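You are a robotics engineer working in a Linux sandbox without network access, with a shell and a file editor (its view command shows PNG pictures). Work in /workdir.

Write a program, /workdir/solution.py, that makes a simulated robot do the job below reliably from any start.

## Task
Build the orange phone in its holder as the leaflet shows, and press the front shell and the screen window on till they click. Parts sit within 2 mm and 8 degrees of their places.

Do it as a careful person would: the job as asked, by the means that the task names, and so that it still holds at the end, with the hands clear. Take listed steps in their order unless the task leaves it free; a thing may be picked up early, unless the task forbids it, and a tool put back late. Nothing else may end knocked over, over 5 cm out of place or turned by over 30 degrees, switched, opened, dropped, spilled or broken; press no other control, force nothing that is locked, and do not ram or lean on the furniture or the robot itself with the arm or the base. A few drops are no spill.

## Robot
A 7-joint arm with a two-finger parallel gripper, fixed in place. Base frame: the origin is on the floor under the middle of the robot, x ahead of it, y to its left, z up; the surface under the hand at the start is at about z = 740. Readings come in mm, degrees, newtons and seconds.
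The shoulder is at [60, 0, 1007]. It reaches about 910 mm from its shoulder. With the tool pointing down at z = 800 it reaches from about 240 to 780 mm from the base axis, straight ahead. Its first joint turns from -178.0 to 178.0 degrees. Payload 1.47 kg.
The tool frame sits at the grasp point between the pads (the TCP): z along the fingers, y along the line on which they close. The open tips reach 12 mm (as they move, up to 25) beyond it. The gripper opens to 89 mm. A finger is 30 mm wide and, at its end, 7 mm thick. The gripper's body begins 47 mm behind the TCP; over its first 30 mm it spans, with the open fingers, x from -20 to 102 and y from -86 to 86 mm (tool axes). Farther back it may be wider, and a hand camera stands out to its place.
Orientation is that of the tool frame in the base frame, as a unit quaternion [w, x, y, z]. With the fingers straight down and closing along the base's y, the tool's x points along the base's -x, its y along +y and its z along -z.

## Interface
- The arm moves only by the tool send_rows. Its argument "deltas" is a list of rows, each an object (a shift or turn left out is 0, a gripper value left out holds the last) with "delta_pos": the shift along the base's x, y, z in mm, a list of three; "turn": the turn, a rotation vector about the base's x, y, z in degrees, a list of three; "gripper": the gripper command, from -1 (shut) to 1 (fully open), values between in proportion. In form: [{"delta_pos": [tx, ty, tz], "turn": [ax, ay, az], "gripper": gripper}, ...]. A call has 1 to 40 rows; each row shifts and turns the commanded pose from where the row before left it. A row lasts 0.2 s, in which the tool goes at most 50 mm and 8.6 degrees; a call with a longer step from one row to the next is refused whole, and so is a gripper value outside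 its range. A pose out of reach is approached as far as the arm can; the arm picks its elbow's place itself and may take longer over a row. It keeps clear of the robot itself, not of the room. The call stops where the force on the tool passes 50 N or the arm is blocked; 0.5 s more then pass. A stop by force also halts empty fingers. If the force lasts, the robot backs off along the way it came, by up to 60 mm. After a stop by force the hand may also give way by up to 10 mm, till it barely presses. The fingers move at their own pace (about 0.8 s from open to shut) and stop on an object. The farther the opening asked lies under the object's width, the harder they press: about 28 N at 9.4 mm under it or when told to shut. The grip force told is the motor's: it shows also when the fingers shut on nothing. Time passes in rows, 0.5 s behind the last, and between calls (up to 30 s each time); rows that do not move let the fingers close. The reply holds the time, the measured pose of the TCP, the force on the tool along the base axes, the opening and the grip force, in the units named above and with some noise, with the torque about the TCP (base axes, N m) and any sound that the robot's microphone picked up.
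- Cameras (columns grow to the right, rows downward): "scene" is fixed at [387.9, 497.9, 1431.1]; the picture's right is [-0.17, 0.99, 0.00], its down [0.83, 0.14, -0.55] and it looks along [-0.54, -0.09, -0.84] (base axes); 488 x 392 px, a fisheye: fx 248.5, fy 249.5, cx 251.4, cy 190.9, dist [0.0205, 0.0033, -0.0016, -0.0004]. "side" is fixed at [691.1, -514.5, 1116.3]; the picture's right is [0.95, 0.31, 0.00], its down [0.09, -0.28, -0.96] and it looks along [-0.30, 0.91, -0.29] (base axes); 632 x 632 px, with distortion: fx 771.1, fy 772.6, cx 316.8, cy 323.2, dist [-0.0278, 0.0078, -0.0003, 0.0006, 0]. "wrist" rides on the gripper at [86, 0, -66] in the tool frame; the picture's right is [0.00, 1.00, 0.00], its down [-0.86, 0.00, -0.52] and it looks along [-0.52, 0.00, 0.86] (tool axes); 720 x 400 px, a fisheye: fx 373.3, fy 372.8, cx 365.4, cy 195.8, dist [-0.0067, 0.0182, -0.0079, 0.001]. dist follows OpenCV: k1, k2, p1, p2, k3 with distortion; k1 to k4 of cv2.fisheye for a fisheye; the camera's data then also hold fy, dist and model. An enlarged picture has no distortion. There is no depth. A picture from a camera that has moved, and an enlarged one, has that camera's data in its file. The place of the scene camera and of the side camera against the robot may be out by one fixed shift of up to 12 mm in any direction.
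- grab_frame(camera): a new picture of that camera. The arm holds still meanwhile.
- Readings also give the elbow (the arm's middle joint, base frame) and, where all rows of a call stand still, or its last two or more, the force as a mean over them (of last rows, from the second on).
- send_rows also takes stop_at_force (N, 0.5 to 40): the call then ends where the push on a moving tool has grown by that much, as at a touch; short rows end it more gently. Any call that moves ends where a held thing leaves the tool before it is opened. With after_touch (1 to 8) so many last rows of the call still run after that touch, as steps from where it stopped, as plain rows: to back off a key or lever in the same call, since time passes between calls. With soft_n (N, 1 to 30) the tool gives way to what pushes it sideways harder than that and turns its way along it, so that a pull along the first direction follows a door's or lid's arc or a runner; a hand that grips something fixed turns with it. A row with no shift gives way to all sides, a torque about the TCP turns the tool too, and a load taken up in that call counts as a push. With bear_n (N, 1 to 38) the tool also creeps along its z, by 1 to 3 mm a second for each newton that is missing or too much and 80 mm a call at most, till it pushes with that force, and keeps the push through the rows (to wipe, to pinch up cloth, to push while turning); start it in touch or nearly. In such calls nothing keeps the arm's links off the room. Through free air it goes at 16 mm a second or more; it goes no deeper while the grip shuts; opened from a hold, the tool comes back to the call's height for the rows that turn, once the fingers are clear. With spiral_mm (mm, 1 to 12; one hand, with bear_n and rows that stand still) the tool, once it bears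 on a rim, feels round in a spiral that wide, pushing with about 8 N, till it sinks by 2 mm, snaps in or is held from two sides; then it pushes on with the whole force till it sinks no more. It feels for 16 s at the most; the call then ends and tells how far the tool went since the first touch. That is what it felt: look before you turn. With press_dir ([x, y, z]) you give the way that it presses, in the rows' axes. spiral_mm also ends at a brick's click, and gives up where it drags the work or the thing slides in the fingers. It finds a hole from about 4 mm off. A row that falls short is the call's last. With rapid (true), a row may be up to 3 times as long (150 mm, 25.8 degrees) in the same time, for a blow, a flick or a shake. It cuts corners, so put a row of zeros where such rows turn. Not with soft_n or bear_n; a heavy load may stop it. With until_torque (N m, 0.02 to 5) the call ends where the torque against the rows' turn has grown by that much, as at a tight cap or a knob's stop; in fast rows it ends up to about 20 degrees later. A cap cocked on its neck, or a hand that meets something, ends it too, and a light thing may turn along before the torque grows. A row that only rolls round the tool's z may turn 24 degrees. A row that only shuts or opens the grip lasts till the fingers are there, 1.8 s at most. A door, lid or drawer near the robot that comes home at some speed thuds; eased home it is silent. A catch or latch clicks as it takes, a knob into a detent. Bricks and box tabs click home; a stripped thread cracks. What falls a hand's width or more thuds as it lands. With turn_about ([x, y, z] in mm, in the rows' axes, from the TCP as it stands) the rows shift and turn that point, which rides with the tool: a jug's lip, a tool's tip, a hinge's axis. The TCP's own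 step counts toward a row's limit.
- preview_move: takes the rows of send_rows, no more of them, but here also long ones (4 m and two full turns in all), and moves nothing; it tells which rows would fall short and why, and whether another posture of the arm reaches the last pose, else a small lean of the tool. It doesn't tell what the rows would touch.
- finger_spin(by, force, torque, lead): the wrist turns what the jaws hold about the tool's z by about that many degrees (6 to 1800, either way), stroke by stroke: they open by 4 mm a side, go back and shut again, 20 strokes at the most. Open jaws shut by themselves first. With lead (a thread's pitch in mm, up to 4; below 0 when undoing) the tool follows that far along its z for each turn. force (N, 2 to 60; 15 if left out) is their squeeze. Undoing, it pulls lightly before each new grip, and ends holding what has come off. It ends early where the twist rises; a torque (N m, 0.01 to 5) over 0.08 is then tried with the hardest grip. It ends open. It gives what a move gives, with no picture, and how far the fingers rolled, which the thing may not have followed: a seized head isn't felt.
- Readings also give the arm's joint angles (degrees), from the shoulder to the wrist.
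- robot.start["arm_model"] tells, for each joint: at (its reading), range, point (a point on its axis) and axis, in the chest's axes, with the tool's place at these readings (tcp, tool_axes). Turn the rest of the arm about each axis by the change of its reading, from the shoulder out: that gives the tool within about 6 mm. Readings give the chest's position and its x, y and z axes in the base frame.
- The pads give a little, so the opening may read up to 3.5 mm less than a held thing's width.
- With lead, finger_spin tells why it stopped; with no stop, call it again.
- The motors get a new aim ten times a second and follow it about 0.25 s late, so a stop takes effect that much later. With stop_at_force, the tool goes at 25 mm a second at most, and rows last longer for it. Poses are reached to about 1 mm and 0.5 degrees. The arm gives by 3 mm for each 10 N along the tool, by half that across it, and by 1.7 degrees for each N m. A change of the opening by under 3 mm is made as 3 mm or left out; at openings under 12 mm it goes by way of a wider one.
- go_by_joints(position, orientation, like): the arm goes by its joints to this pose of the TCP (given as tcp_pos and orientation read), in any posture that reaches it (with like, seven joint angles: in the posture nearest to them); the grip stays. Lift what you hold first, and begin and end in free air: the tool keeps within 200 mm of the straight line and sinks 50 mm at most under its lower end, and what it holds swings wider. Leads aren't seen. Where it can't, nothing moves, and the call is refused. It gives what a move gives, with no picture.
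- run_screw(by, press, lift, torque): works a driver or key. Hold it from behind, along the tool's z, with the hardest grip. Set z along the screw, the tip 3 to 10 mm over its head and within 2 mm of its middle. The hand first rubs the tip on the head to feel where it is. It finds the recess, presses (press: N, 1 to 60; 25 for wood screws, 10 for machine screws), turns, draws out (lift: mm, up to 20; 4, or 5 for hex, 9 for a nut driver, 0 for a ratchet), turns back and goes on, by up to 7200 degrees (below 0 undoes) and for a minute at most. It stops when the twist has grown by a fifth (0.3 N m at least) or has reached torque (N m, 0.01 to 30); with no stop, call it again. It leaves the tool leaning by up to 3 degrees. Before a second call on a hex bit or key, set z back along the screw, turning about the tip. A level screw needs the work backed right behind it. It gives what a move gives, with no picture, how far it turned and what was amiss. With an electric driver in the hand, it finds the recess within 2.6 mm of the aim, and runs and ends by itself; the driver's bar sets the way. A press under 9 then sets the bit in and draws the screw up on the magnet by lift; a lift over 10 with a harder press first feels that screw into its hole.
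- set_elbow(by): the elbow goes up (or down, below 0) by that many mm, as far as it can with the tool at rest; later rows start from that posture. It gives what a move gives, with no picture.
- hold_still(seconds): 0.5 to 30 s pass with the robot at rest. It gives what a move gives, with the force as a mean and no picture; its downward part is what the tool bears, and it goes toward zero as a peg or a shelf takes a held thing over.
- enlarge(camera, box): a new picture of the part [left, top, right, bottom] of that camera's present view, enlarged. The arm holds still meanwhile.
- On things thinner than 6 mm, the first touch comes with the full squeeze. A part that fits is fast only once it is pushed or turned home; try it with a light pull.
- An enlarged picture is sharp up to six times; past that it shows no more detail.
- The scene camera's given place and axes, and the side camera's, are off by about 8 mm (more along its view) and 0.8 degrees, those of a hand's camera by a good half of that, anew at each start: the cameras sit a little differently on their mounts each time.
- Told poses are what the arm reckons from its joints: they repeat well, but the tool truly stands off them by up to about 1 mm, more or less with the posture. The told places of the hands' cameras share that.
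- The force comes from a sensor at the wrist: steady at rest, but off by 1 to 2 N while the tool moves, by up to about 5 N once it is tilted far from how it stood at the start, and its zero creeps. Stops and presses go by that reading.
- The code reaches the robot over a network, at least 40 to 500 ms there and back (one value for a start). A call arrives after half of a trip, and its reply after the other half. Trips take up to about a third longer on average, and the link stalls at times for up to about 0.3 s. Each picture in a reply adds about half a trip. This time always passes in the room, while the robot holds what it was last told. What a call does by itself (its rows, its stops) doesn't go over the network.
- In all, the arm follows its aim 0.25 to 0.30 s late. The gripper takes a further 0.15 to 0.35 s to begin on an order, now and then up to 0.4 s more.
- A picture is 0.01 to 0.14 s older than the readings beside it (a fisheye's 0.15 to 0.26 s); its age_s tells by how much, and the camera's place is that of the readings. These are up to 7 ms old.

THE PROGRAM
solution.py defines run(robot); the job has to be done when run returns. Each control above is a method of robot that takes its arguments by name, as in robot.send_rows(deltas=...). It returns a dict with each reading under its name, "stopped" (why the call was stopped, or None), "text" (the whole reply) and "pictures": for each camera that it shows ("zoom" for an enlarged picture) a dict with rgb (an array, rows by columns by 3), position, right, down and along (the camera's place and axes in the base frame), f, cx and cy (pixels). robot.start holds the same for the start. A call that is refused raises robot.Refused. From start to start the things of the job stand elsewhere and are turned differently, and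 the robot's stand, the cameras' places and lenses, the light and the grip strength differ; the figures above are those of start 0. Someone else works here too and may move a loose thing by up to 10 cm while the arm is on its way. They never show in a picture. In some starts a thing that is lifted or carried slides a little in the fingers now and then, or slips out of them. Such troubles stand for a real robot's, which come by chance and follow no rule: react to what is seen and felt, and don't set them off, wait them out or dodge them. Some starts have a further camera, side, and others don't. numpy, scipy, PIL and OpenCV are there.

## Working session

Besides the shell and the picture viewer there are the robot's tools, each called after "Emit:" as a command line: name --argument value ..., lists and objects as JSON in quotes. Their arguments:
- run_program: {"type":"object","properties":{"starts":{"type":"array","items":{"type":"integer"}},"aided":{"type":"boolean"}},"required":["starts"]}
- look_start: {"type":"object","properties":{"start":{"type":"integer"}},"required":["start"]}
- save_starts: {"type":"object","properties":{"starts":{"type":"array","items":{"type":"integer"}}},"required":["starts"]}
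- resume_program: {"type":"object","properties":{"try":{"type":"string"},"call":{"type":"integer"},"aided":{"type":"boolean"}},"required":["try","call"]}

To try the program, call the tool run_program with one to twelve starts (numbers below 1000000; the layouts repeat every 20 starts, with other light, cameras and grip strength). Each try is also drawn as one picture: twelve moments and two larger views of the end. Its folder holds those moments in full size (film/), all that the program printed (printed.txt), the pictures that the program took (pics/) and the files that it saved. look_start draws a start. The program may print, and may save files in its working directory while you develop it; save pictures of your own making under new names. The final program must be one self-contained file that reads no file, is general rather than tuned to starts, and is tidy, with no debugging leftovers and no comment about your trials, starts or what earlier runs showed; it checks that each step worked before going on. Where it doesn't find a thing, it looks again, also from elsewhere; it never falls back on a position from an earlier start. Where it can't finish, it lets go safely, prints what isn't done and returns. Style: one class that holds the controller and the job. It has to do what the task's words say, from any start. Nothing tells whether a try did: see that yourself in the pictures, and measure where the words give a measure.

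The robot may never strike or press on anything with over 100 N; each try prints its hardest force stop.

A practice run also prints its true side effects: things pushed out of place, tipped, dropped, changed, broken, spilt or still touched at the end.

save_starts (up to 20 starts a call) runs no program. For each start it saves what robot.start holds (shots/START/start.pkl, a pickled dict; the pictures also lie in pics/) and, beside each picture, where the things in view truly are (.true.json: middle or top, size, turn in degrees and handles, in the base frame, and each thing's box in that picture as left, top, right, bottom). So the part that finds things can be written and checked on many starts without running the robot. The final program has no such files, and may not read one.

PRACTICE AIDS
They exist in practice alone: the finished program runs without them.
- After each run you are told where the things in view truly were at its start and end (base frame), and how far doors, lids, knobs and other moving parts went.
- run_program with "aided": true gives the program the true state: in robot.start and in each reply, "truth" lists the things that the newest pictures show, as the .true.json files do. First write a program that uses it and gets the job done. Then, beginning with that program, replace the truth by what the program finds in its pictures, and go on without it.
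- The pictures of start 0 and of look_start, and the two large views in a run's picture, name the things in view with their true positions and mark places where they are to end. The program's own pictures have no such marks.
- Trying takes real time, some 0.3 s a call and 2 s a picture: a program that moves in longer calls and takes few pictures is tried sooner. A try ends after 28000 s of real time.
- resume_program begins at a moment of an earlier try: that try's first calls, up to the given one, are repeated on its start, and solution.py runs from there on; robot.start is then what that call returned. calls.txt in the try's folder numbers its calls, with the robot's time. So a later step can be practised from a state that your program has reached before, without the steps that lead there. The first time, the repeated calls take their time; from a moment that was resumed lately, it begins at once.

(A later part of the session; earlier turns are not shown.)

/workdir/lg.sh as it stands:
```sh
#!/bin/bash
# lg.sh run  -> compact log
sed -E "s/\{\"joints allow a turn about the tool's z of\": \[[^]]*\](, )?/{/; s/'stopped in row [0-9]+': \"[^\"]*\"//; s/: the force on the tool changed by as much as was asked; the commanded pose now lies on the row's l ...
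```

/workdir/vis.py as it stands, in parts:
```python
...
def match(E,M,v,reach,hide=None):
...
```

View /workdir/v/b.png

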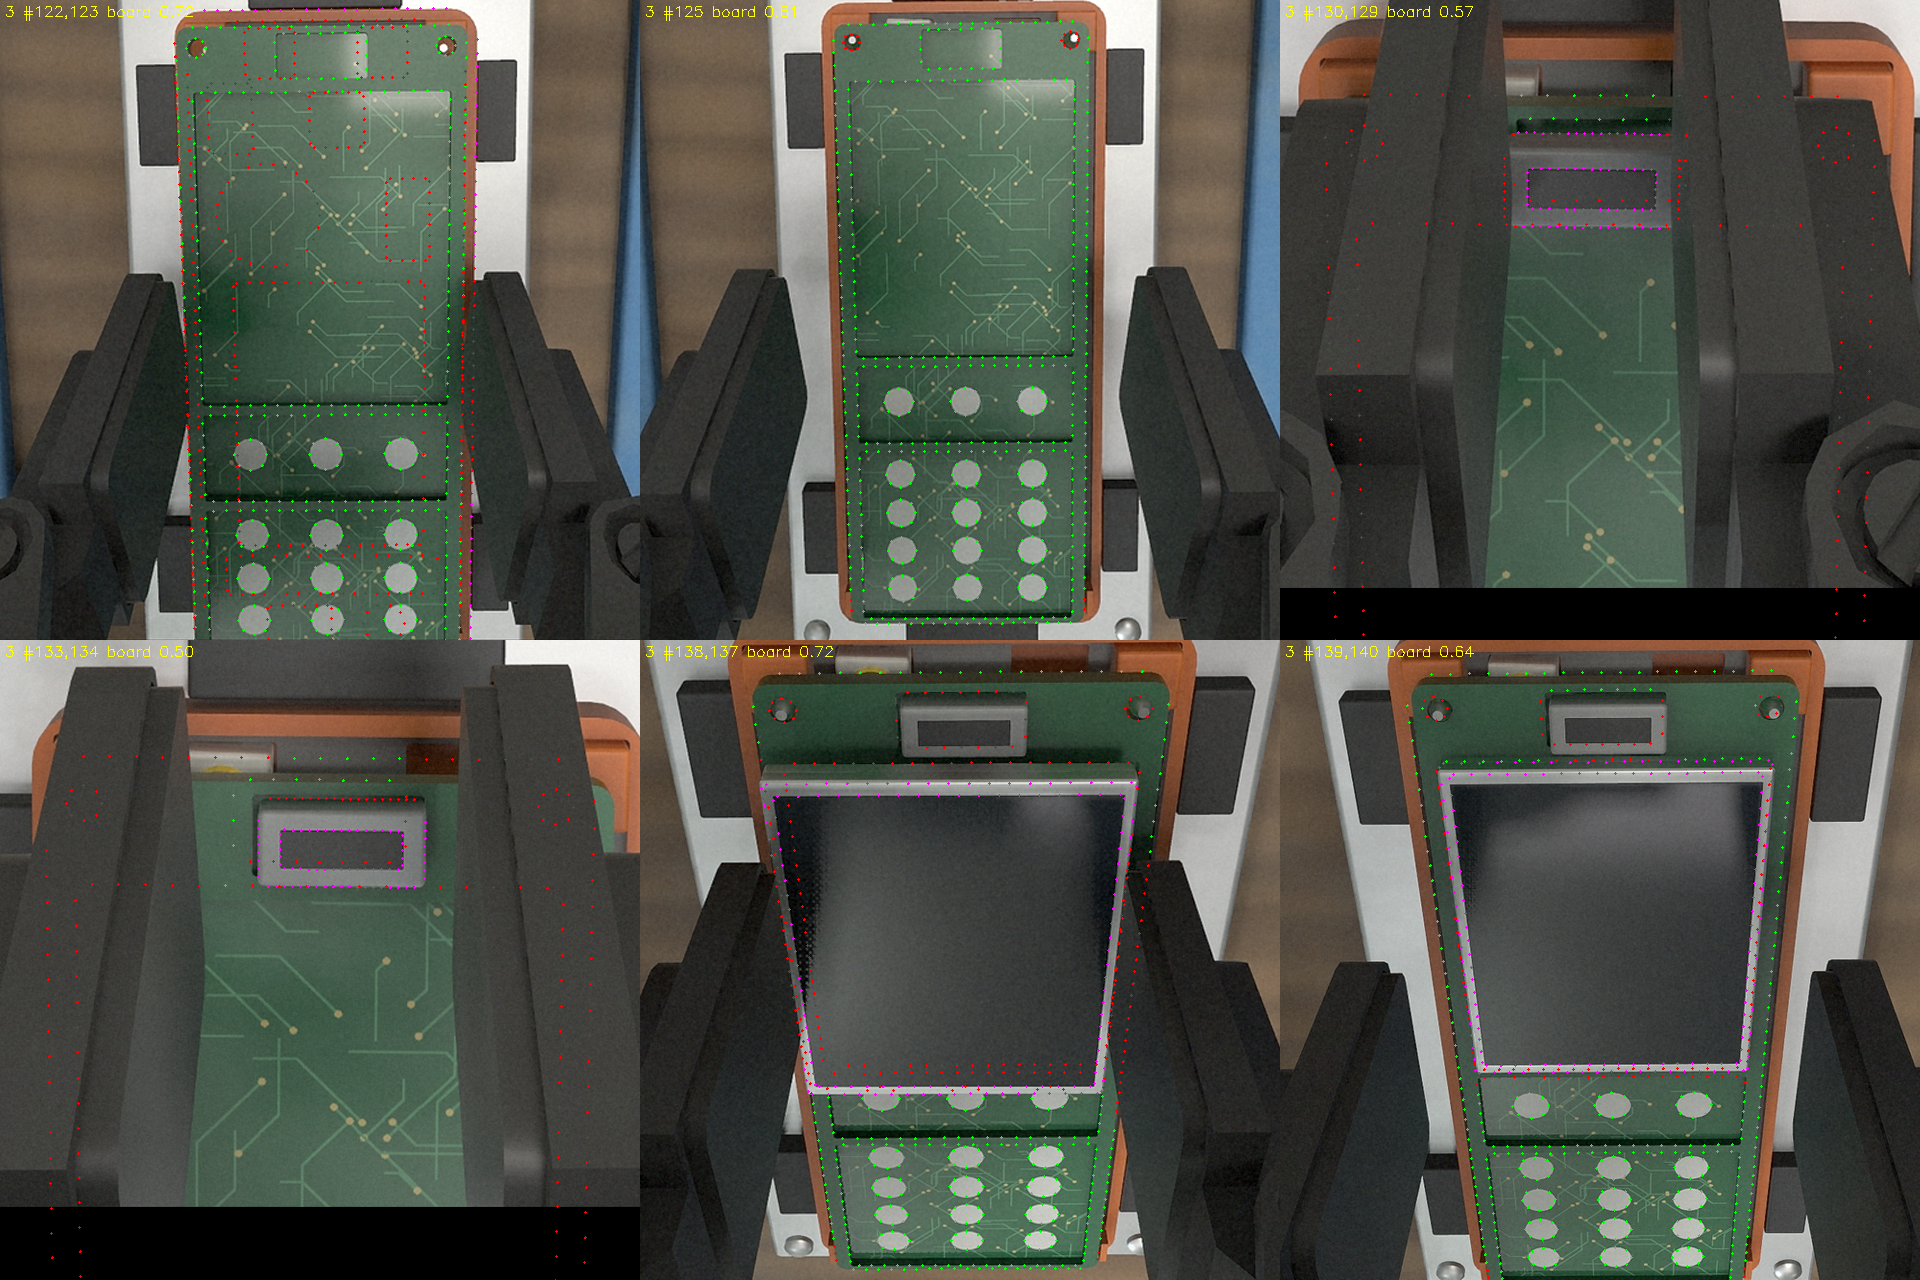

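View /workdir/v/a.png

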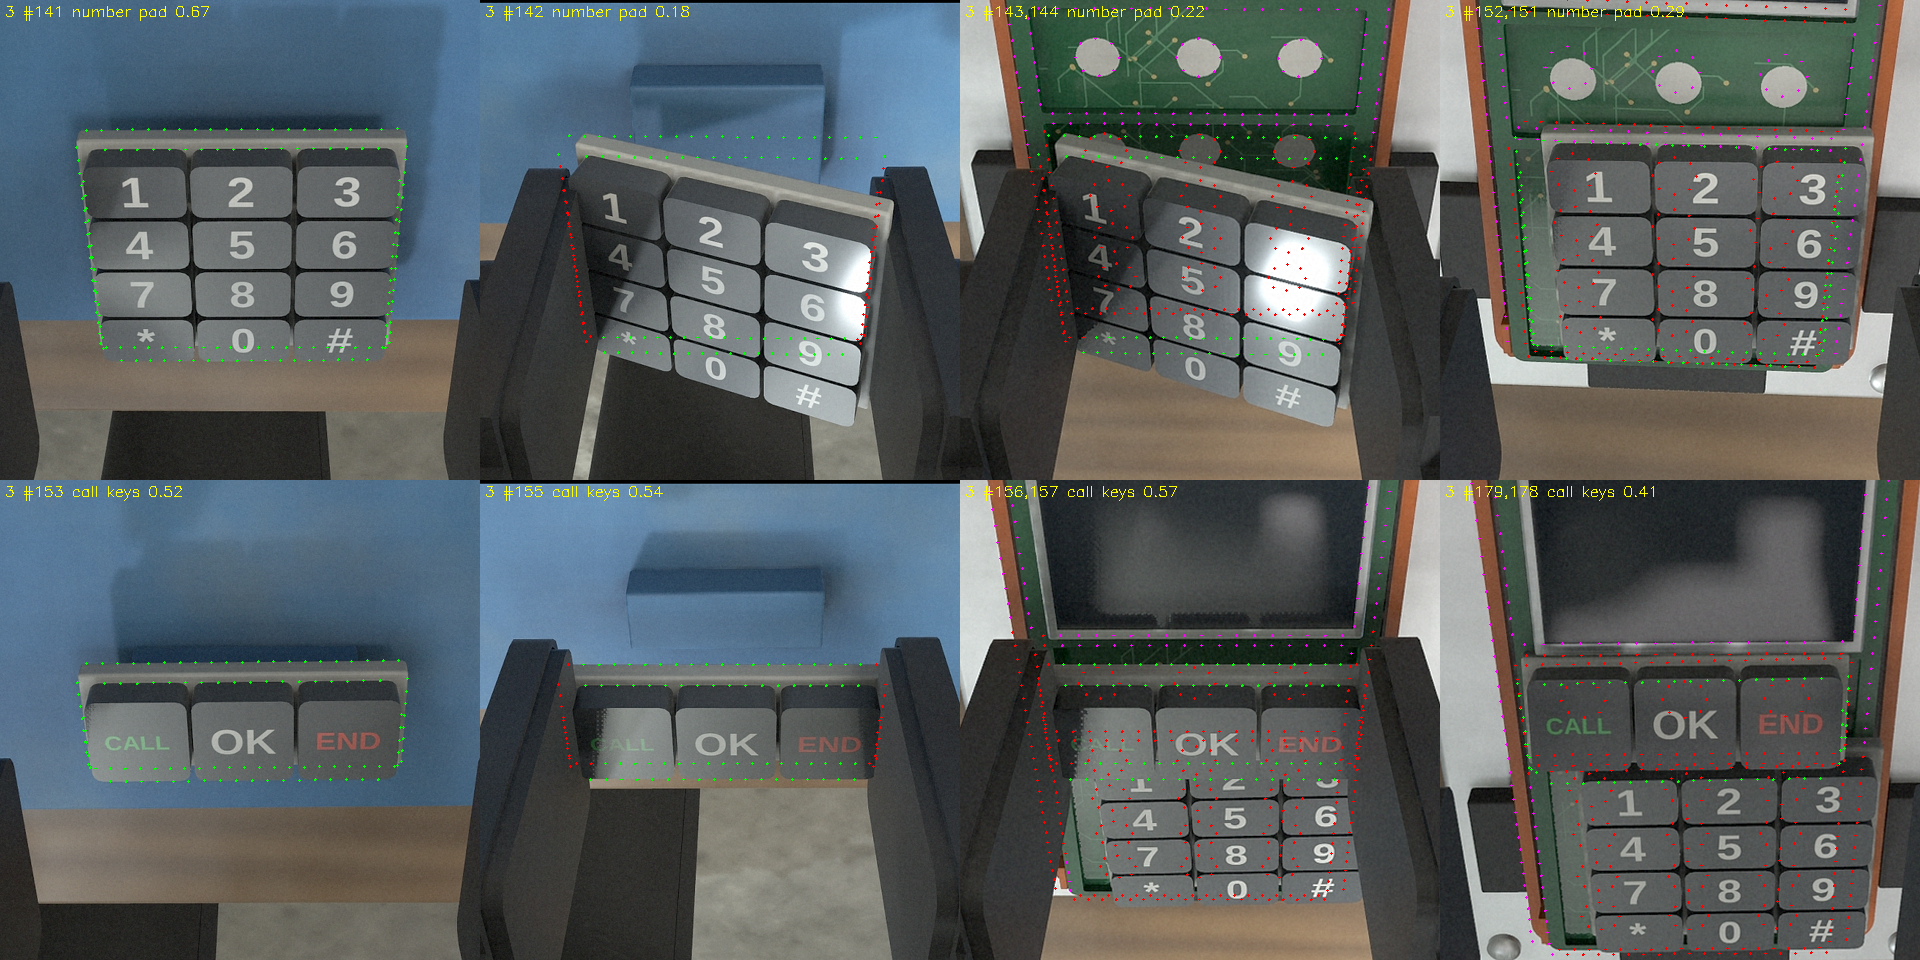

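```bash
cd /workdir; for s in 6 17; do echo == $s; grep -n -m1 -B6 -A2 "stops so far" runs/014_start$s/printed.txt | cut -c1-330;  ./lg.sh 014_start$s | sed -n '/^PICK shell/,$p' | grep -v -E "^(state|lean|RELEASE|INSERT)" | cut -c1-130 | awk '/^PICK window/{n=0} /^touch/{n++} /^insert/{n=-9} {if(n<1 || $1=="touch") print}'; done | grep -v "housing f=0.00"; grep -h -o -i ".\{30\}\(click\|sound\|thud\).\{30\}" runs/014_*/printed.txt runs/014_*/calls.txt | head
```

```text
== 6
573-      364 send t=634.0 p=[311.8, 28.4, 800.7] F=[-0.3, -0.3, 0.3] o=51.9 j=[39, -29, -41, 170, -32, 37, 27]  {"joints allow a turn about the tool's z of": [200.0, -230.0]}
574-   fit#149 number pad f=0.71 d=[ 0.86 -1.17 -0.43] [-0.64 -0.06 -0.25] at [-217.06 -155.89    1.56] [-0.7  -0.07  2.14]
575-      366 send t=635.5 p=[311.8, 28.4, 800.7] F=[-0.2, -0.2, 0.3] o=51.9 j=  {"joints allow a turn about the tool's z of": [200.0, -230.0]}
576-      367 send t=638.5 p=[311.0, 26.7, 778.5] F=[-0.2, 0.0, 0.2] o=51.9 j=[40, -22, -43, 171, -32, 29, 26]  {"joints allow a turn about the tool's z of": [190.0, -230.0]}
577-      368 send t=640.4 p=[311.0, 26.7, 777.6] F=[0.0, -0.1, 0.0] o=51.9 j=  {"joints allow a turn about the tool's z of": [190.0, -230.0]}
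578-      369 send t=642.3 p=[310.9, 26.6, 777.9] F=[-0.2, 0.2, 0.0] o=51.9 j=  {"joints allow a turn about the tool's z of": [190.0, -230.0]}
579:      370 send t=644.6 p=[310.6, 26.0, 779.2] F=[0.2, -0.2, 0.6] o=41.6 j= stopped in row 1: the force on the tool passed its limit at 50 N (the readings are from after the stop); the commanded pose is now the measured one {"joints allow a turn about the tool's z of": [190.0, -230.0], 'stops so far': '1, the hardest at 50 N'
580-      371 send t=646.7 p=[311.2, 26.3, 799.1] F=[0.2, 0.1, -0.6] o=41.6 j=  {"joints allow a turn about the tool's z of": [200.0, -230.0], 'stops so far': '1, the hardest at 50 N'}
581-   fit#150 number pad f=0.14 d=[-0.05 -2.37  0.02] [ 0.22 -0.52 -0.27] at [-217.47 -157.67   21.24] [ 0.21 -0.76  1.88]
PICK shell
478 send t=794.0 p=[513.8, -57.6, 793.7] F=[-0.3, 0.4, -0.2] o=66.4  
fit#202 shell f=0.82 d=[0.34 0.42 0.59] [ 0.18 -0.03 -0.13] at [-133.77   52.74   -4.61] [ 0.13 -0.02  2.12]
480 send t=795.4 p=[513.8, -57.5, 793.7] F=[-0.3, 0.4, -0.2] o=66.4  
481 send t=798.1 p=[514.9, -57.8, 772.9] F=[-0.6, 0.6, -0.5] o=66.4 j=[62, 39, -68, 134, 68, 39, -57]  
482 send t=800.0 p=[514.9, -57.6, 772.7] F=[-0.2, 0.1, 0.0] o=66.4  
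483 send t=801.9 p=[514.8, -57.5, 773.4] F=[-0.1, 0.6, -0.1] o=66.4  
484 send t=803.5 p=[514.8, -57.7, 773.0] F=[-0.1, 0.5, 0.1] o=58.0  
485 send t=805.6 p=[514.1, -58.2, 799.8] F=[-0.7, 0.7, -0.5] o=58.0  
fit#203 shell f=0.93 d=[0.4  0.52 0.21] [0.26 0.08 0.05] at [-132.99   52.8    22.49] [ 0.13 -0.1   2.11]
487 send t=808.4 p=[459.7, -190.7, 793.3] F=[-0.3, 0.6, -0.2] o=58.0 j=[49, 35, -74, 137, 63, 41, -72]  
fit#204 shell f=0.69 d=[ 0.01 -0.03 -0.02] [-0.05 -0.07  0.  ] at [ 0.36 -1.02 15.73] [-0.12 -0.56 -0.01]
489 send t=810.7 p=[459.6, -190.9, 790.6] F=[-0.1, 0.7, -0.3] o=58.0  
490 send t=813.8 p=[459.8, -190.8, 787.1] F=[-0.4, 1.0, 0.8] o=58.0 STOP 12 
touch True part-seat [-0.14 -0.19  4.12] [-0.17 -0.35  0.21]
touch True part-seat [-0.36 -0.02  4.25] [-0.02  0.17  0.13]
touch True part-seat [-0.07  0.09  4.35] [-0.01  0.19  0.12]
touch True part-seat [0.24 0.39 4.25] [-0.01 -0.04  0.1 ]
touch True part-seat [0.34 0.29 4.06] [-0.02 -0.02  0.1 ]
touch True part-seat [ 0.03 -0.51  4.05] [0.   0.01 0.1 ]
touch True part-seat [ 0.24 -0.32  4.15] [-0.02 -0.1   0.09]
touch True part-seat [-0.57 -0.02  4.03] [-0.01 -0.02  0.09]
touch True part-seat [-0.36  0.18  4.12] [-0.02 -0.01  0.1 ]
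touch True part-seat [0.04 0.28 4.12] [-0.02 -0.01  0.09]
insert False
529 send t=874.5 p=[460.3, -190.9, 789.0] F=[-0.3, 0.8, 0.0] o=61.6  
530 send t=876.5 p=[459.7, -191.1, 813.2] F=[-0.5, 0.5, -0.2] o=61.6  
fit#227 shell f=0.52 d=[-0.22  1.29 -0.5 ] [ 2.09 -2.61 -0.51] at [0.34 0.34 5.08] [ 2.18 -2.76 -0.67]
=> shell off [-0.22  1.29 -0.5 ] [ 2.09 -2.61 -0.51] f=0.52 t=876
PRESS shell
532 send t=878.9 p=[463.8, -189.1, 794.7] F=[-0.1, 0.1, 0.6] o=44.4  
533 send t=880.5 p=[463.9, -189.2, 794.6] F=[0.1, 0.6, 1.1] o=44.4 STOP 5 
touch True 
534 send t=882.7 p=[464.1, -189.5, 794.4] F=[-0.5, 1.8, 3.6] o=44.4 STOP 8 
535 send t=885.4 p=[464.1, -189.5, 794.3] F=[-0.8, 1.8, 3.1] o=44.4 STOP 10 
536 send t=887.6 p=[464.1, -189.5, 794.3] F=[-0.6, 1.8, 3.6] o=44.4 STOP 8 
537 send t=890.3 p=[464.1, -189.5, 794.2] F=[-1.1, 1.7, 3.9] o=44.4 STOP 10 
538 send t=891.6 p=[463.6, -188.8, 818.5] F=[-0.3, 0.8, 0.0] o=44.4  
PICK window
539 send t=895.1 p=[391.2, -61.1, 797.0] F=[-0.3, 0.9, 0.4] o=54.5  
fit#228 window f=1.00 d=[0.45 1.18 0.59] [ 0.18 -0.11 -0.11] at [-128.78  -72.96    2.5 ] [ 0.13 -0.1   2.12]
541 send t=896.6 p=[391.2, -61.2, 797.0] F=[-0.6, 0.7, 0.3] o=54.5  
542 send t=899.3 p=[392.4, -61.7, 775.5] F=[0.1, 0.8, 0.7] o=54.5 j=[83, 33, -87, 152, 56, 42, -53]  
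543 send t=901.2 p=[392.4, -61.0, 776.6] F=[-0.4, 0.7, 0.7] o=54.5  
544 send t=902.5 p=[392.3, -61.2, 776.6] F=[-0.4, 0.2, 0.9] o=36.4  
545 send t=904.6 p=[392.5, -61.5, 796.3] F=[-0.2, 0.5, 0.7] o=36.4  
fit#229 window f=0.20 d=[-1.63 -1.36  0.01] [-0.07  0.05 -0.08] at [-130.15  -73.96   21.93] [-0.07 -0.19  1.98]
547 send t=907.7 p=[488.5, -191.6, 795.2] F=[-1.4, 1.4, 3.2] o=36.4 j=[44, 39, -69, 127, 52, 47, -59]  
fit#230 window f=0.58 d=[-1.61  0.86  0.01] [-0.43  0.81  0.58] at [-1.51 24.44 20.86] [ 1.65 -1.72 -0.12]
fit#231 shell f=0.48 d=[0.82 1.12 0.43] [-0.01  0.01  0.87] at [1.15 1.43 5.58] [ 2.15 -2.76  0.21]
549 send t=909.9 p=[488.9, -192.8, 794.7] F=[-0.7, 1.8, 5.2] o=36.8  
550 send t=911.5 p=[489.1, -192.9, 795.0] F=[-1.3, 2.0, 3.3] o=36.4 STOP 5 
touch True part-seat [0.12 0.3  4.36] [ 0.03  0.42 -0.24]
touch True part-seat [1.56 0.81 3.61] [-0.27 -0.18 -0.14]
touch True part-seat [0.86 0.27 4.18] [ 0.19 -0.57 -0.1 ]
touch True part-seat [-1.34 -0.94  5.49] [ 0.2   0.26 -0.25]
touch True part-seat [-0.69 -0.75  4.34] [ 0.17  0.29 -0.09]
touch True part-seat [ 0.49 -1.28  4.03] [-0.2   0.28 -0.23]
touch True part-seat [-0.09 -1.18  4.16] [-0.36  0.07  0.02]
touch True part-seat [-1.14 -1.35  4.04] [-0.05  0.42 -0.09]
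touch True part-seat [-0.31 -0.85  4.17] [-0.07  0.32 -0.27]
touch True part-seat [ 0.74 -0.54  4.53] [ 0.19  0.37 -0.25]
insert False
589 send t=959.6 p=[479.9, -192.7, 797.5] F=[0.0, 0.0, -0.5] o=50.4  
590 send t=961.5 p=[479.7, -192.7, 821.0] F=[0.1, 0.7, 0.0] o=50.4  
fit#252 shell f=0.46 d=[-0.47  0.03  0.89] [-0.02 -0.01 -0.04] at [0.97 1.09 6.59] [ 2.12 -2.77  0.37]
fit#253 window f=0.58 d=[-3.14  0.08  0.54] [-0.18 -0.15 -1.09] at [-2.85 24.75 17.75] [ 1.96 -2.91 -0.73]
=> window off [-3.14  0.08  0.54] [-0.18 -0.15 -1.09] f=0.58 t=962
PRESS window
592 send t=964.2 p=[488.0, -186.4, 798.2] F=[-0.1, 0.8, 0.4] o=25.6  
593 send t=967.5 p=[488.2, -186.7, 794.2] F=[0.2, 0.5, 2.0] o=25.6 STOP 13 
touch True 
594 send t=970.2 p=[488.2, -186.9, 793.4] F=[-1.2, 0.9, 3.9] o=25.6 STOP 10 
595 send t=972.9 p=[488.3, -187.0, 793.2] F=[-0.7, 1.3, 4.7] o=25.6 STOP 10 
596 send t=975.4 p=[488.2, -187.0, 793.2] F=[-1.0, 1.3, 4.6] o=25.6 STOP 9 
597 send t=977.9 p=[488.3, -186.9, 793.2] F=[-1.1, 1.1, 5.7] o=25.6 STOP 9 
598 send t=979.2 p=[488.5, -186.9, 816.4] F=[0.2, 0.6, 0.1] o=25.6  
== 17
217-      147 send t=252.0 p=[553.2, 240.1, 785.8] F=[-0.3, 0.6, -0.7] o=8.0 j=  {"joints allow a turn about the tool's z of": [270.0, -90.0]}
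218-      148 send t=253.8 p=[553.3, 240.3, 784.7] F=[-0.2, 0.9, 0.9] o=8.0 j=  {"joints allow a turn about the tool's z of": [270.0, -90.0]}
219-      149 send t=255.6 p=[553.0, 240.2, 783.8] F=[0.0, 0.9, 0.2] o=8.0 j= stopped in row 6: the force on the tool changed by as much as was asked; the commanded pose now lies on the row's line, as far along as the tool got {"joints allow a turn about the tool's z of": [270.0, -90.0], 'stopped in row 6': "the force on the too
220-   touch True part-seat [ 0.13 -0.28  3.13] [-0.08  0.09 -0.01]
221-   fit#56 earphone connector f=0.76 d=[-0.02  0.01  0.  ] [-0.   -0.   -0.06] at [-19.25  46.95   1.72] [ 0.21  0.14 -0.01]
222-   fit#57 housing f=0.84 d=[-0.16  0.04  0.02] [ 0.   -0.    0.02] at [-0.08 -0.9  -3.06] [-0.04 -0.07  0.15]
223:      151 send t=256.9 p=[552.7, 240.6, 785.1] F=[0.0, 0.7, -0.4] o=8.0 j= stopped in row 1: the force on the tool passed its limit at 50 N (the readings are from after the stop); the commanded pose is now the measured one {"joints allow a turn about the tool's z of": [270.0, -90.0], 'stops so far': '1, the hardest at 50 N',
224-      152 send t=258.8 p=[553.6, 240.2, 784.6] F=[-0.3, 1.5, 1.0] o=8.0 j=  {"joints allow a turn about the tool's z of": [270.0, -90.0], 'stops so far': '1, the hardest at 50 N'}
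225-      153 send t=260.2 p=[553.6, 240.2, 784.5] F=[-0.1, 1.1, 1.2] o=8.0 j= stopped in row 4: the force on the tool changed by as much as was asked; the commanded pose now lies on the row's line, as far along as the tool got {"joints allow a turn about the tool's z of": [270.0, -90.0], 'stops so far': '1, the hardest at 50 N'
PICK shell
541 send t=836.9 p=[485.0, 315.4, 794.2] F=[0.1, 0.1, 0.0] o=65.7  
fit#232 shell f=0.83 d=[-0.08  0.45 -0.71] [-0.04 -0.06  0.  ] at [-119.27   55.68   -4.49] [-0.02 -0.05 -0.02]
543 send t=838.2 p=[485.1, 315.5, 794.3] F=[0.1, 0.1, -0.1] o=65.7  
544 send t=841.0 p=[484.9, 316.0, 771.6] F=[0.0, 0.0, 0.0] o=65.7 j=[79, 33, -42, 122, 46, 30, -42]  
545 send t=842.9 p=[484.9, 315.9, 771.8] F=[0.1, 0.1, -0.1] o=65.7  
546 send t=844.3 p=[485.8, 316.2, 772.0] F=[-0.1, -0.1, 0.7] o=58.0  
547 send t=846.6 p=[485.3, 316.3, 799.4] F=[0.2, 0.3, -0.5] o=58.0  
fit#233 shell f=0.93 d=[-0.95 -0.5   0.14] [-0.33 -0.22 -0.18] at [-120.54   55.14   22.64] [-0.03 -0.13 -0.18]
549 send t=849.5 p=[530.8, 192.3, 791.6] F=[0.1, 0.1, -0.2] o=58.0 j=[69, 28, -47, 126, 46, 33, -57]  
fit#234 shell f=0.73 d=[-0.01  0.   -0.03] [-0.02 -0.02 -0.  ] at [-0.78  0.1  14.87] [-0.05 -0.13 -0.19]
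551 send t=851.6 p=[530.9, 192.0, 789.7] F=[0.2, 0.2, -0.1] o=58.0  
552 send t=854.4 p=[531.1, 191.9, 786.5] F=[0.2, 0.1, 1.2] o=58.0 STOP 11 
touch True part-seat [-0.6  -0.06  4.99] [-0.1   0.22 -0.11]
touch True part-seat [-0.83  0.2   5.4 ] [ 0.28 -0.06 -0.1 ]
touch True part-seat [-0.08 -0.2   5.1 ] [ 0.17 -0.07  0.01]
touch True part-seat [-0.14  0.01  4.99] [ 0.15 -0.04  0.02]
touch True part-seat [-0.28  0.15  4.99] [ 0.15 -0.04  0.02]
touch True part-seat [-0.14  0.    5.18] [ 0.14 -0.03  0.02]
touch True part-seat [-0.07 -0.35  5.19] [ 0.15 -0.03  0.02]
touch True part-seat [0.77 0.36 4.89] [ 0.14 -0.04  0.02]
touch True part-seat [-0.08 -0.06  4.99] [ 0.14 -0.03  0.02]
touch True part-seat [0.07 0.08 4.98] [ 0.14 -0.05  0.02]
insert False
591 send t=909.1 p=[531.3, 191.3, 788.6] F=[0.0, 0.1, 0.0] o=61.6  
592 send t=911.0 p=[531.7, 191.4, 812.5] F=[0.0, 0.0, 0.0] o=61.6  
fit#257 shell f=0.61 d=[-0.72  0.92  1.36] [-0.1   0.71 -0.24] at [-0.44  0.76  6.46] [-0.15  0.69 -0.29]
=> shell off [-0.72  0.92  1.36] [-0.1   0.71 -0.24] f=0.61 t=911
PRESS shell
594 send t=912.3 p=[531.2, 191.3, 855.3] F=[0.0, 0.2, -0.2] o=61.6  
595 go_b t=913.6 p=[532.4, 191.0, 855.8] F=[-0.1, -0.1, -0.1] o=61.6 j=[91, 38, -77, 122, 56, 52, -63]  
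596 send t=915.9 p=[534.2, 193.7, 794.7] F=[0.2, -0.1, 0.4] o=45.6  
597 send t=917.6 p=[533.7, 195.1, 794.7] F=[0.0, -0.4, 1.0] o=45.6 STOP 5 
touch True 
598 send t=919.8 p=[535.7, 193.4, 795.2] F=[0.8, -0.4, 3.1] o=39.2 STOP 8 
599 send t=922.3 p=[535.8, 193.9, 795.0] F=[0.5, -0.7, 3.5] o=39.2 STOP 10 
600 send t=924.7 p=[534.3, 193.5, 793.3] F=[0.2, -0.6, -0.1] o=52.8 STOP 9 
601 send t=927.2 p=[534.6, 194.2, 793.7] F=[0.3, -0.5, -0.3] o=52.4 STOP 9 
602 send t=928.5 p=[534.0, 194.3, 818.0] F=[0.0, -0.3, 0.2] o=45.2  
PICK window
603 send t=932.0 p=[398.8, 229.1, 798.1] F=[0.2, -0.1, 0.2] o=54.5  
fit#258 window f=1.00 d=[ 0.2   0.07 -0.86] [-0.13 -0.12  0.06] at [-118.93  -70.43    2.33] [-0.11 -0.11 -0.01]
605 send t=933.3 p=[398.8, 229.1, 798.1] F=[0.1, -0.2, 0.2] o=54.5  
606 send t=936.1 p=[398.5, 229.1, 774.6] F=[0.1, -0.1, 0.0] o=54.5 j=[110, 39, -74, 137, 56, 47, -51]  
607 send t=938.0 p=[398.6, 228.9, 775.8] F=[0.1, -0.1, 0.0] o=54.5  
608 send t=939.9 p=[398.8, 228.9, 774.7] F=[0.1, -0.1, -0.1] o=54.5  
609 send t=941.7 p=[398.7, 228.8, 774.8] F=[0.0, -0.2, 0.1] o=54.5  
610 send t=943.0 p=[398.8, 228.8, 775.0] F=[0.3, -0.3, 0.3] o=46.8  
611 send t=945.1 p=[398.5, 229.4, 796.3] F=[0.1, -0.1, -0.2] o=46.8  
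fit#259 window f=1.00 d=[-0.71 -0.46  0.22] [-0.42 -0.23 -0.07] at [-120.36  -70.45   23.35] [-0.17 -0.14 -0.1 ]
613 send t=948.0 p=[549.8, 212.2, 793.8] F=[-0.1, -0.2, -0.2] o=46.8 j=[78, 49, -64, 109, 54, 59, -56]  
fit#260 window f=0.95 d=[-0.02  0.06  0.04] [-0.04 -0.04  0.03] at [-1.97 25.07 21.11] [-0.15  0.82 -0.08]
fit#261 shell f=0.48 d=[-0.93  1.97  0.13] [ 0.01 -0.   -0.21] at [-1.35  2.73  6.6 ] [-0.15  0.68 -0.5 ]
615 send t=950.1 p=[551.9, 213.6, 793.0] F=[0.2, 0.0, 3.0] o=46.8  
616 send t=951.9 p=[552.0, 213.8, 793.1] F=[0.3, 0.5, 1.2] o=46.8 STOP 6 
touch True part-seat [-0.29  0.56  4.25] [-0.19 -0.37  0.34]
touch True part-seat [-0.48  0.21  3.52] [-0.22 -0.25  0.46]
touch True part-seat [0.27 1.05 3.11] [-0.    0.05  0.33]
touch True part-seat [-0.12  1.09  3.78] [-0.32  0.12  0.28]
touch True part-seat [-0.13  1.09  3.69] [-0.2  -0.27  0.22]
touch True part-seat [0.5  1.21 3.44] [ 0.06 -0.1   0.22]
touch True part-seat [ 0.36 -0.63  5.55] [-0.28 -0.16  0.45]
touch True part-seat [0.11 0.86 6.31] [-0.61  0.03  0.26]
touch True part-seat [1.19 1.25 6.95] [-0.11 -0.    0.17]
touch True part-seat [ 0.79 -0.06  6.92] [-0.13 -0.17  0.2 ]
insert False
655 send t=995.2 p=[557.7, 214.7, 795.6] F=[0.1, -0.1, 0.1] o=50.4  
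656 send t=997.0 p=[557.6, 214.5, 820.3] F=[0.1, -0.1, -0.1] o=50.4  
fit#282 shell f=0.42 d=[0.02 0.11 0.98] [-0.01 -0.    0.07] at [0.02 9.02 6.92] [-0.3   0.63 -0.15]
fit#283 window f=0.64 d=[-0.35  0.84  1.34] [-1.97 -0.23 -0.99] at [-0.14 33.92 18.04] [-2.27  0.41 -1.13]
=> window off [-0.35  0.84  1.34] [-1.97 -0.23 -0.99] f=0.64 t=997
PRESS window
658 send t=999.5 p=[557.3, 219.1, 796.5] F=[0.0, -0.2, 0.0] o=26.5  
659 send t=1001.7 p=[557.7, 219.2, 794.9] F=[0.3, -0.3, 1.2] o=26.5 STOP 8 
touch True 
660 send t=1004.5 p=[558.8, 219.3, 794.6] F=[-0.2, -0.3, 2.7] o=26.5 STOP 11 
661 send t=1007.4 p=[558.4, 219.2, 794.7] F=[0.2, -0.2, 2.5] o=26.5 STOP 11 
662 send t=1010.3 p=[558.4, 219.3, 794.7] F=[0.6, -0.1, 2.7] o=26.5 STOP 11 
663 send t=1012.9 p=[558.3, 219.2, 794.7] F=[0.5, -0.2, 2.5] o=26.5 STOP 10 
664 send t=1014.1 p=[557.4, 219.3, 818.6] F=[0.3, -0.1, -0.1] o=26.5  
```

```bash
cd /workdir; wc -l runs/00[3-9]*/printed.txt; cut -c1-150 runs/008_start17/printed.txt | head -70; cut -c1-150 runs/009_start17/printed.txt | head -70
```

```text
   17 runs/003_start5/printed.txt
   20 runs/004_start5/printed.txt
   74 runs/005_start5/printed.txt
   64 runs/006_start5/printed.txt
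  218 runs/007_start17/printed.txt
   58 runs/008_start17/printed.txt
    0 runs/009_start17/printed.txt
  451 total
gj [-0.2 -0.4  0. ] [ 0.1 -0.1  0. ] [22.2, 18.4, 0.0, 119.4, 0.2, 42.0, -21.9] 3.0
up1.2 [ 0.3 -0.2  1.2] [ 0.1 -0.1  0. ] [22.2, 18.4, 0.0, 119.2, 0.2, 42.4, -21.9] 3.9
dn1.2 [ 0.2 -0.4  0.1] [ 0.1 -0.1  0. ] [22.2, 18.5, 0.0, 119.2, 0.2, 42.2, -21.9] 4.8
dn1.2 [ 0.2 -0.2  0.1] [ 0.1 -0.1  0. ] [22.2, 18.5, 0.0, 119.2, 0.2, 42.3, -21.9] 6.5
dn1.2 [ 0.2 -0.6  0.4] [ 0.1 -0.1  0. ] [22.2, 18.5, 0.0, 119.2, 0.2, 42.3, -21.9] 8.2
dn1.2 [ 0.5 -0.4  0.2] [ 0.1 -0.1  0. ] [22.2, 18.5, 0.0, 119.2, 0.2, 42.3, -21.9] 9.9
up2.4 [ 0.4 -0.3  2.4] [ 0.1 -0.1  0. ] [22.2, 18.3, 0.0, 119.1, 0.2, 42.5, -21.9] 10.8
dn2.4 [ 0.3 -0.3  0.3] [ 0.1 -0.1  0. ] [22.2, 18.5, 0.0, 119.1, 0.2, 42.3, -21.9] 11.7
dn2.4 [ 0.6 -0.1  0.7] [ 0.1 -0.1  0. ] [22.2, 18.5, 0.0, 119.1, 0.2, 42.3, -21.9] 13.4
dn2.4 [ 0.4 -0.3  0.6] [ 0.1 -0.1  0. ] [22.1, 18.5, 0.0, 119.1, 0.2, 42.3, -21.9] 15.2
dn2.4 [ 0.5 -0.3  0.5] [ 0.1 -0.1  0. ] [22.1, 18.5, 0.1, 119.1, 0.2, 42.3, -21.9] 16.9
up8 [ 0.  -0.5  8.1] [ 0.1 -0.1  0. ] [22.1, 17.6, 0.1, 119.0, 0.1, 43.3, -21.9] 17.7
dn8 [-0.1 -0.4  0.1] [ 0.1 -0.1  0. ] [22.1, 18.5, 0.1, 119.3, 0.1, 42.2, -21.9] 18.6
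dn8 [ 0.4 -0.2  0.6] [ 0.1 -0.1  0. ] [22.0, 18.5, 0.2, 119.2, 0.1, 42.3, -21.9] 20.3
dn8 [ 0.5 -0.4 -0.1] [ 0.1 -0.1  0. ] [22.0, 18.6, 0.2, 119.1, 0.1, 42.2, -21.9] 22.1
dn8 [ 0.2 -0.5  0.2] [ 0.1 -0.1  0. ] [21.9, 18.5, 0.3, 119.2, 0.1, 42.2, -21.8] 23.8
still [ 0.3 -0.4  0.1] [ 0.1 -0.1  0. ] [21.9, 18.5, 0.3, 119.2, 0.1, 42.2, -21.8] 25.5
x.3 [ 0.  -0.4  0.1] [ 0.1 -0.1  0. ] [21.9, 18.5, 0.3, 119.2, 0.1, 42.2, -21.8] 26.3
x.3 [-0.4 -0.4  0.1] [ 0.1 -0.1  0. ] [21.9, 18.5, 0.3, 119.2, 0.1, 42.2, -21.8] 27.2
x.3 [0.2 0.2 0.2] [ 0.1 -0.1  0. ] [21.9, 18.7, 0.3, 119.0, 0.1, 42.3, -21.8] 28.1
x.3 [-0.1  0.1  0.1] [ 0.1 -0.1  0. ] [21.9, 18.7, 0.3, 119.0, 0.1, 42.3, -21.8] 29.0
x.3 [-0.4  0.1  0.1] [ 0.1 -0.1  0. ] [21.9, 18.7, 0.3, 119.0, 0.1, 42.3, -21.8] 29.8
x.3 [-0.7  0.1  0.1] [ 0.1 -0.1  0. ] [21.9, 18.7, 0.3, 119.0, 0.1, 42.3, -21.8] 30.7
x.3 [-0.1  0.5  0. ] [ 0.1 -0.1  0. ] [21.9, 18.9, 0.3, 118.7, 0.0, 42.4, -21.8] 31.6
x.3 [-0.4  0.5  0. ] [ 0.1 -0.1  0. ] [21.9, 18.9, 0.3, 118.7, 0.0, 42.4, -21.8] 32.4
gj.3 [-0.4  0.2  0. ] [ 0.1 -0.1  0. ] [21.9, 18.9, 0.3, 118.7, 0.0, 42.4, -21.8] 33.3
gj.3 [-0.4 -0.1  0. ] [ 0.1 -0.1  0. ] [21.9, 18.9, 0.3, 118.7, 0.0, 42.4, -21.8] 34.2
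gj.3 [-0.4 -0.4  0. ] [ 0.1 -0.1  0. ] [21.9, 18.9, 0.3, 118.7, 0.0, 42.4, -21.8] 35.0
gj.3 [-0.4 -0.6  0.1] [ 0.1 -0.1  0. ] [21.9, 18.9, 0.3, 118.7, 0.0, 42.4, -21.8] 35.9
gj [-0.1 -0.5 -0.1] [0.2 0.  0.1] [5.9, 12.5, 17.9, 137.8, 37.4, 8.7, -57.5] 37.5
up1.2 [-0.2 -0.4  0.7] [0.2 0.1 0.1] [6.1, 12.3, 17.7, 137.8, 37.1, 9.0, -57.2] 38.3
dn1.2 [-0.2 -0.3 -0.6] [0.2 0.1 0.1] [6.0, 12.5, 17.8, 137.7, 37.3, 8.8, -57.4] 39.2
dn1.2 [-0.2 -0.4  0.6] [0.2 0.1 0.1] [6.0, 12.4, 17.7, 137.8, 37.1, 9.0, -57.2] 41.0
dn1.2 [-0.1 -0.3  0.5] [0.2 0.1 0.1] [6.0, 12.4, 17.7, 137.8, 37.1, 9.0, -57.2] 42.7
dn1.2 [-0.1 -0.3  0.6] [0.2 0.1 0.1] [6.0, 12.3, 17.7, 137.8, 37.1, 9.0, -57.2] 44.4
up2.4 [-0.2 -0.5  2.8] [0.1 0.1 0.2] [6.2, 12.0, 17.5, 137.8, 36.8, 9.3, -56.8] 45.3
dn2.4 [-0.1 -0.3  0.5] [0.2 0.1 0.1] [6.0, 12.4, 17.7, 137.8, 37.1, 8.9, -57.2] 46.1
dn2.4 [-0.2 -0.2  0.3] [0.2 0.1 0.1] [6.0, 12.4, 17.8, 137.8, 37.1, 8.9, -57.2] 47.9
dn2.4 [0.6 0.  0.3] [0.2 0.1 0.1] [6.0, 12.5, 17.7, 137.6, 37.0, 8.9, -57.1] 49.6
dn2.4 [0.5 0.  0.2] [0.2 0.1 0.1] [6.0, 12.5, 17.7, 137.6, 37.0, 8.9, -57.1] 51.3
up8 [ 0.3 -0.3  8.1] [0.2 0.1 0.1] [6.5, 11.1, 16.9, 137.8, 35.7, 10.2, -55.6] 52.2
dn8 [-0.6 -0.1 -0.4] [0.2 0.1 0.1] [5.9, 12.5, 17.9, 137.8, 37.3, 8.8, -57.3] 53.1
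dn8 [ 0.   0.3 -0.5] [0.2 0.1 0.1] [5.9, 12.6, 17.9, 137.7, 37.2, 8.8, -57.2] 54.8
dn8 [0.  0.4 0.5] [0.2 0.1 0.1] [5.9, 12.4, 17.9, 137.7, 37.1, 8.9, -57.1] 56.5
dn8 [0.  0.2 0.5] [0.2 0.1 0.1] [5.9, 12.4, 17.9, 137.7, 37.0, 8.9, -57.0] 58.3
still [ 0.1  0.3 -0.5] [0.2 0.1 0.1] [5.9, 12.6, 17.9, 137.7, 37.1, 8.8, -57.1] 59.9
x.3 [-0.2  0.3 -0.5] [0.2 0.1 0.1] [5.9, 12.6, 17.9, 137.7, 37.1, 8.8, -57.1] 60.8
x.3 [-0.5  0.3 -0.5] [0.2 0.1 0.1] [5.9, 12.6, 17.9, 137.7, 37.1, 8.8, -57.1] 61.7
x.3 [ 0.5 -0.5 -0.4] [0.2 0.1 0.1] [5.8, 12.7, 17.8, 137.5, 36.9, 8.9, -57.1] 62.5
x.3 [ 0.  -0.5 -0.4] [0.2 0.1 0.1] [5.8, 12.7, 17.8, 137.5, 36.9, 8.9, -57.1] 63.4
x.3 [-0.3 -0.4 -0.4] [0.2 0.1 0.1] [5.8, 12.7, 17.8, 137.5, 36.9, 8.9, -57.1] 64.2
x.3 [ 0.7  0.3 -0.4] [0.1 0.1 0.2] [5.9, 12.8, 17.7, 137.3, 36.7, 8.9, -57.0] 65.1
x.3 [ 0.2  0.3 -0.6] [0.2 0.1 0.1] [5.9, 12.9, 17.7, 137.3, 36.7, 8.9, -57.0] 66.0
x.3 [ 0.   0.3 -0.5] [0.2 0.1 0.1] [5.9, 12.8, 17.7, 137.3, 36.7, 8.9, -57.0] 66.8
gj.3 [ 0.   0.  -0.5] [0.2 0.1 0.1] [5.9, 12.9, 17.7, 137.3, 36.7, 8.9, -57.0] 67.7
gj.3 [ 0.  -0.3 -0.5] [0.2 0.1 0.1] [5.9, 12.9, 17.7, 137.3, 36.7, 8.9, -57.0] 68.6
gj.3 [ 0.5  0.2 -0.4] [0.1 0.1 0.2] [6.2, 13.0, 17.6, 137.1, 36.4, 8.9, -56.6] 69.4
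gj.3 [ 0.3 -0.  -0.5] [0.2 0.1 0.1] [6.2, 13.0, 17.6, 137.2, 36.5, 8.9, -56.6] 70.3
```

```bash
cd /workdir; ./lg.sh 014_start17 | sed -n '/^PICK earphone/,/^PICK camera/p' | grep -E "fit|touch" | cut -c1-130 | head -24; python vf.py 014_start17 33,32 35,34 37,36 39,38 41,40 43,42 57,56 58,59 -z 0
```

```text
fit#35 earphone connector f=0.93 d=[-0.56  0.58 -0.  ] [ 0.   -0.    0.89] at [240.33 -52.1    3.11] [ 0.01  0.01 -2.12]
touch True 
fit#36 earphone connector f=0.00 d=[0. 0. 0.] [ 0.  0. -0.] at [240.33 -52.1    2.8 ] [ 0.01  0.01 -2.12]
fit#37 earphone connector f=0.97 d=[-0.64 -0.95 -0.  ] [-0.   -0.   -0.35] at [239.74 -52.76  22.75] [ 0.32  0.12 -2.36]
fit#38 earphone connector f=0.77 d=[0.05 0.01 0.  ] [-0.   -0.   -0.02] at [-20.57  46.7    7.43] [ 0.2   0.14 -0.02]
fit#39 housing f=0.86 d=[ 0.15 -0.1  -1.  ] [-0.   -0.   -0.29] at [-0.58 -0.63 -1.42] [-0.04 -0.07 -0.25]
touch True part-seat [-0.37 -0.82  2.27] [0.08 0.18 0.19]
fit#40 earphone connector f=0.78 d=[ 0.01 -0.01  0.  ] [-0. -0.  0.] at [-19.97  46.72   2.5 ] [ 0.24  0.15 -0.04]
fit#41 housing f=0.84 d=[ 0.4  -0.27 -0.7 ] [0.   0.   0.38] at [-0.18 -0.9  -2.12] [-0.04 -0.07  0.13]
touch True part-seat [-0.54 -0.17  3.17] [ 0.04  0.08 -0.22]
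fit#42 earphone connector f=0.78 d=[0. 0. 0.] [-0. -0. -0.] at [-19.77  46.82   2.39] [ 0.25  0.16 -0.04]
fit#43 housing f=1.00 d=[ 0.17 -0.02 -0.58] [ 0.    0.   -0.01] at [-0.   -0.91 -2.7 ] [-0.04 -0.07  0.12]
touch True part-seat [-0.14 -0.06  3.45] [ 0.08  0.18 -0.18]
fit#44 earphone connector f=0.78 d=[0. 0. 0.] [-0. -0.  0.] at [-19.45  46.77   2.29] [ 0.26  0.17 -0.04]
fit#45 housing f=0.84 d=[-0.05 -0.17 -0.31] [ 0.    0.   -0.05] at [-0.05 -1.08 -3.01] [-0.04 -0.07  0.07]
touch True part-seat [-0.14 -0.14  3.76] [ 0.04  0.08 -0.15]
fit#46 earphone connector f=0.78 d=[0. 0. 0.] [-0.   -0.   -0.02] at [-19.32  46.77   2.29] [ 0.26  0.17 -0.06]
fit#47 housing f=0.84 d=[ 0.08  0.05 -0.07] [ 0.    0.   -0.04] at [ 0.02 -1.03 -3.08] [-0.04 -0.07  0.03]
touch True part-seat [-0.59 -0.04  3.83] [ 0.08  0.18 -0.11]
fit#48 earphone connector f=0.78 d=[-0. -0.  0.] [-0. -0. -0.] at [-19.3   46.78   2.28] [ 0.26  0.17 -0.06]
fit#49 housing f=0.89 d=[-0.02  0.   -0.11] [0.   0.   0.02] at [-0.   -1.03 -3.19] [-0.04 -0.07  0.05]
touch True part-seat [ 0.44 -0.04  3.84] [ 0.08  0.18 -0.13]
fit#50 earphone connector f=0.78 d=[-0.01 -0.    0.  ] [-0.   -0.   -0.03] at [-18.86  47.12   2.29] [ 0.25  0.18 -0.1 ]
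fit#51 housing f=0.68 d=[0.21 0.3  0.05] [ 0.   -0.   -0.04] at [ 0.21 -0.72 -3.14] [-0.04 -0.07  0.01]
```

```bash
cd /workdir; cat > fl.py <<'E'
# list the fit numbers following a marker: fl.py run marker part  -> prints last fit numbers
import sys,re
run,kind=sys.argv[1:3]; L=open('runs/%s/printed.txt'%run).read().split('\n'); out=[]; cur=None; want=False
for i,l in enumerate(L):
    m=re.match(r'(PICK|INSERT|RELEASE|PRESS) (.*)',l)
    if m: want=m[1]==kind; cur=m[2]
    m=re.match(r'\s+fit#(\d+) (.*?) f=',l)
    if m and want and m[2]==cur and (len(sys.argv)<4 or cur in sys.argv[3:]): out.append(m[1]); want=False
print(run,*out)
E
python vf.py $(python fl.py 014_start6 RELEASE cell motor "earphone connector" camera "left diode" "right diode" mouthpiece "charging connector" aerial) $(python fl.py 014_start17 RELEASE ringer "earphone connector" camera "left diode" "right diode" earpiece "number pad" "call keys" screen) -c 6 -s 320 -z 3; cp v/a.png v/b.png; python vf.py $(python fl.py 014_start17 PICK) -c 6 -s 320 -z 3
```

```text
(no output)
```

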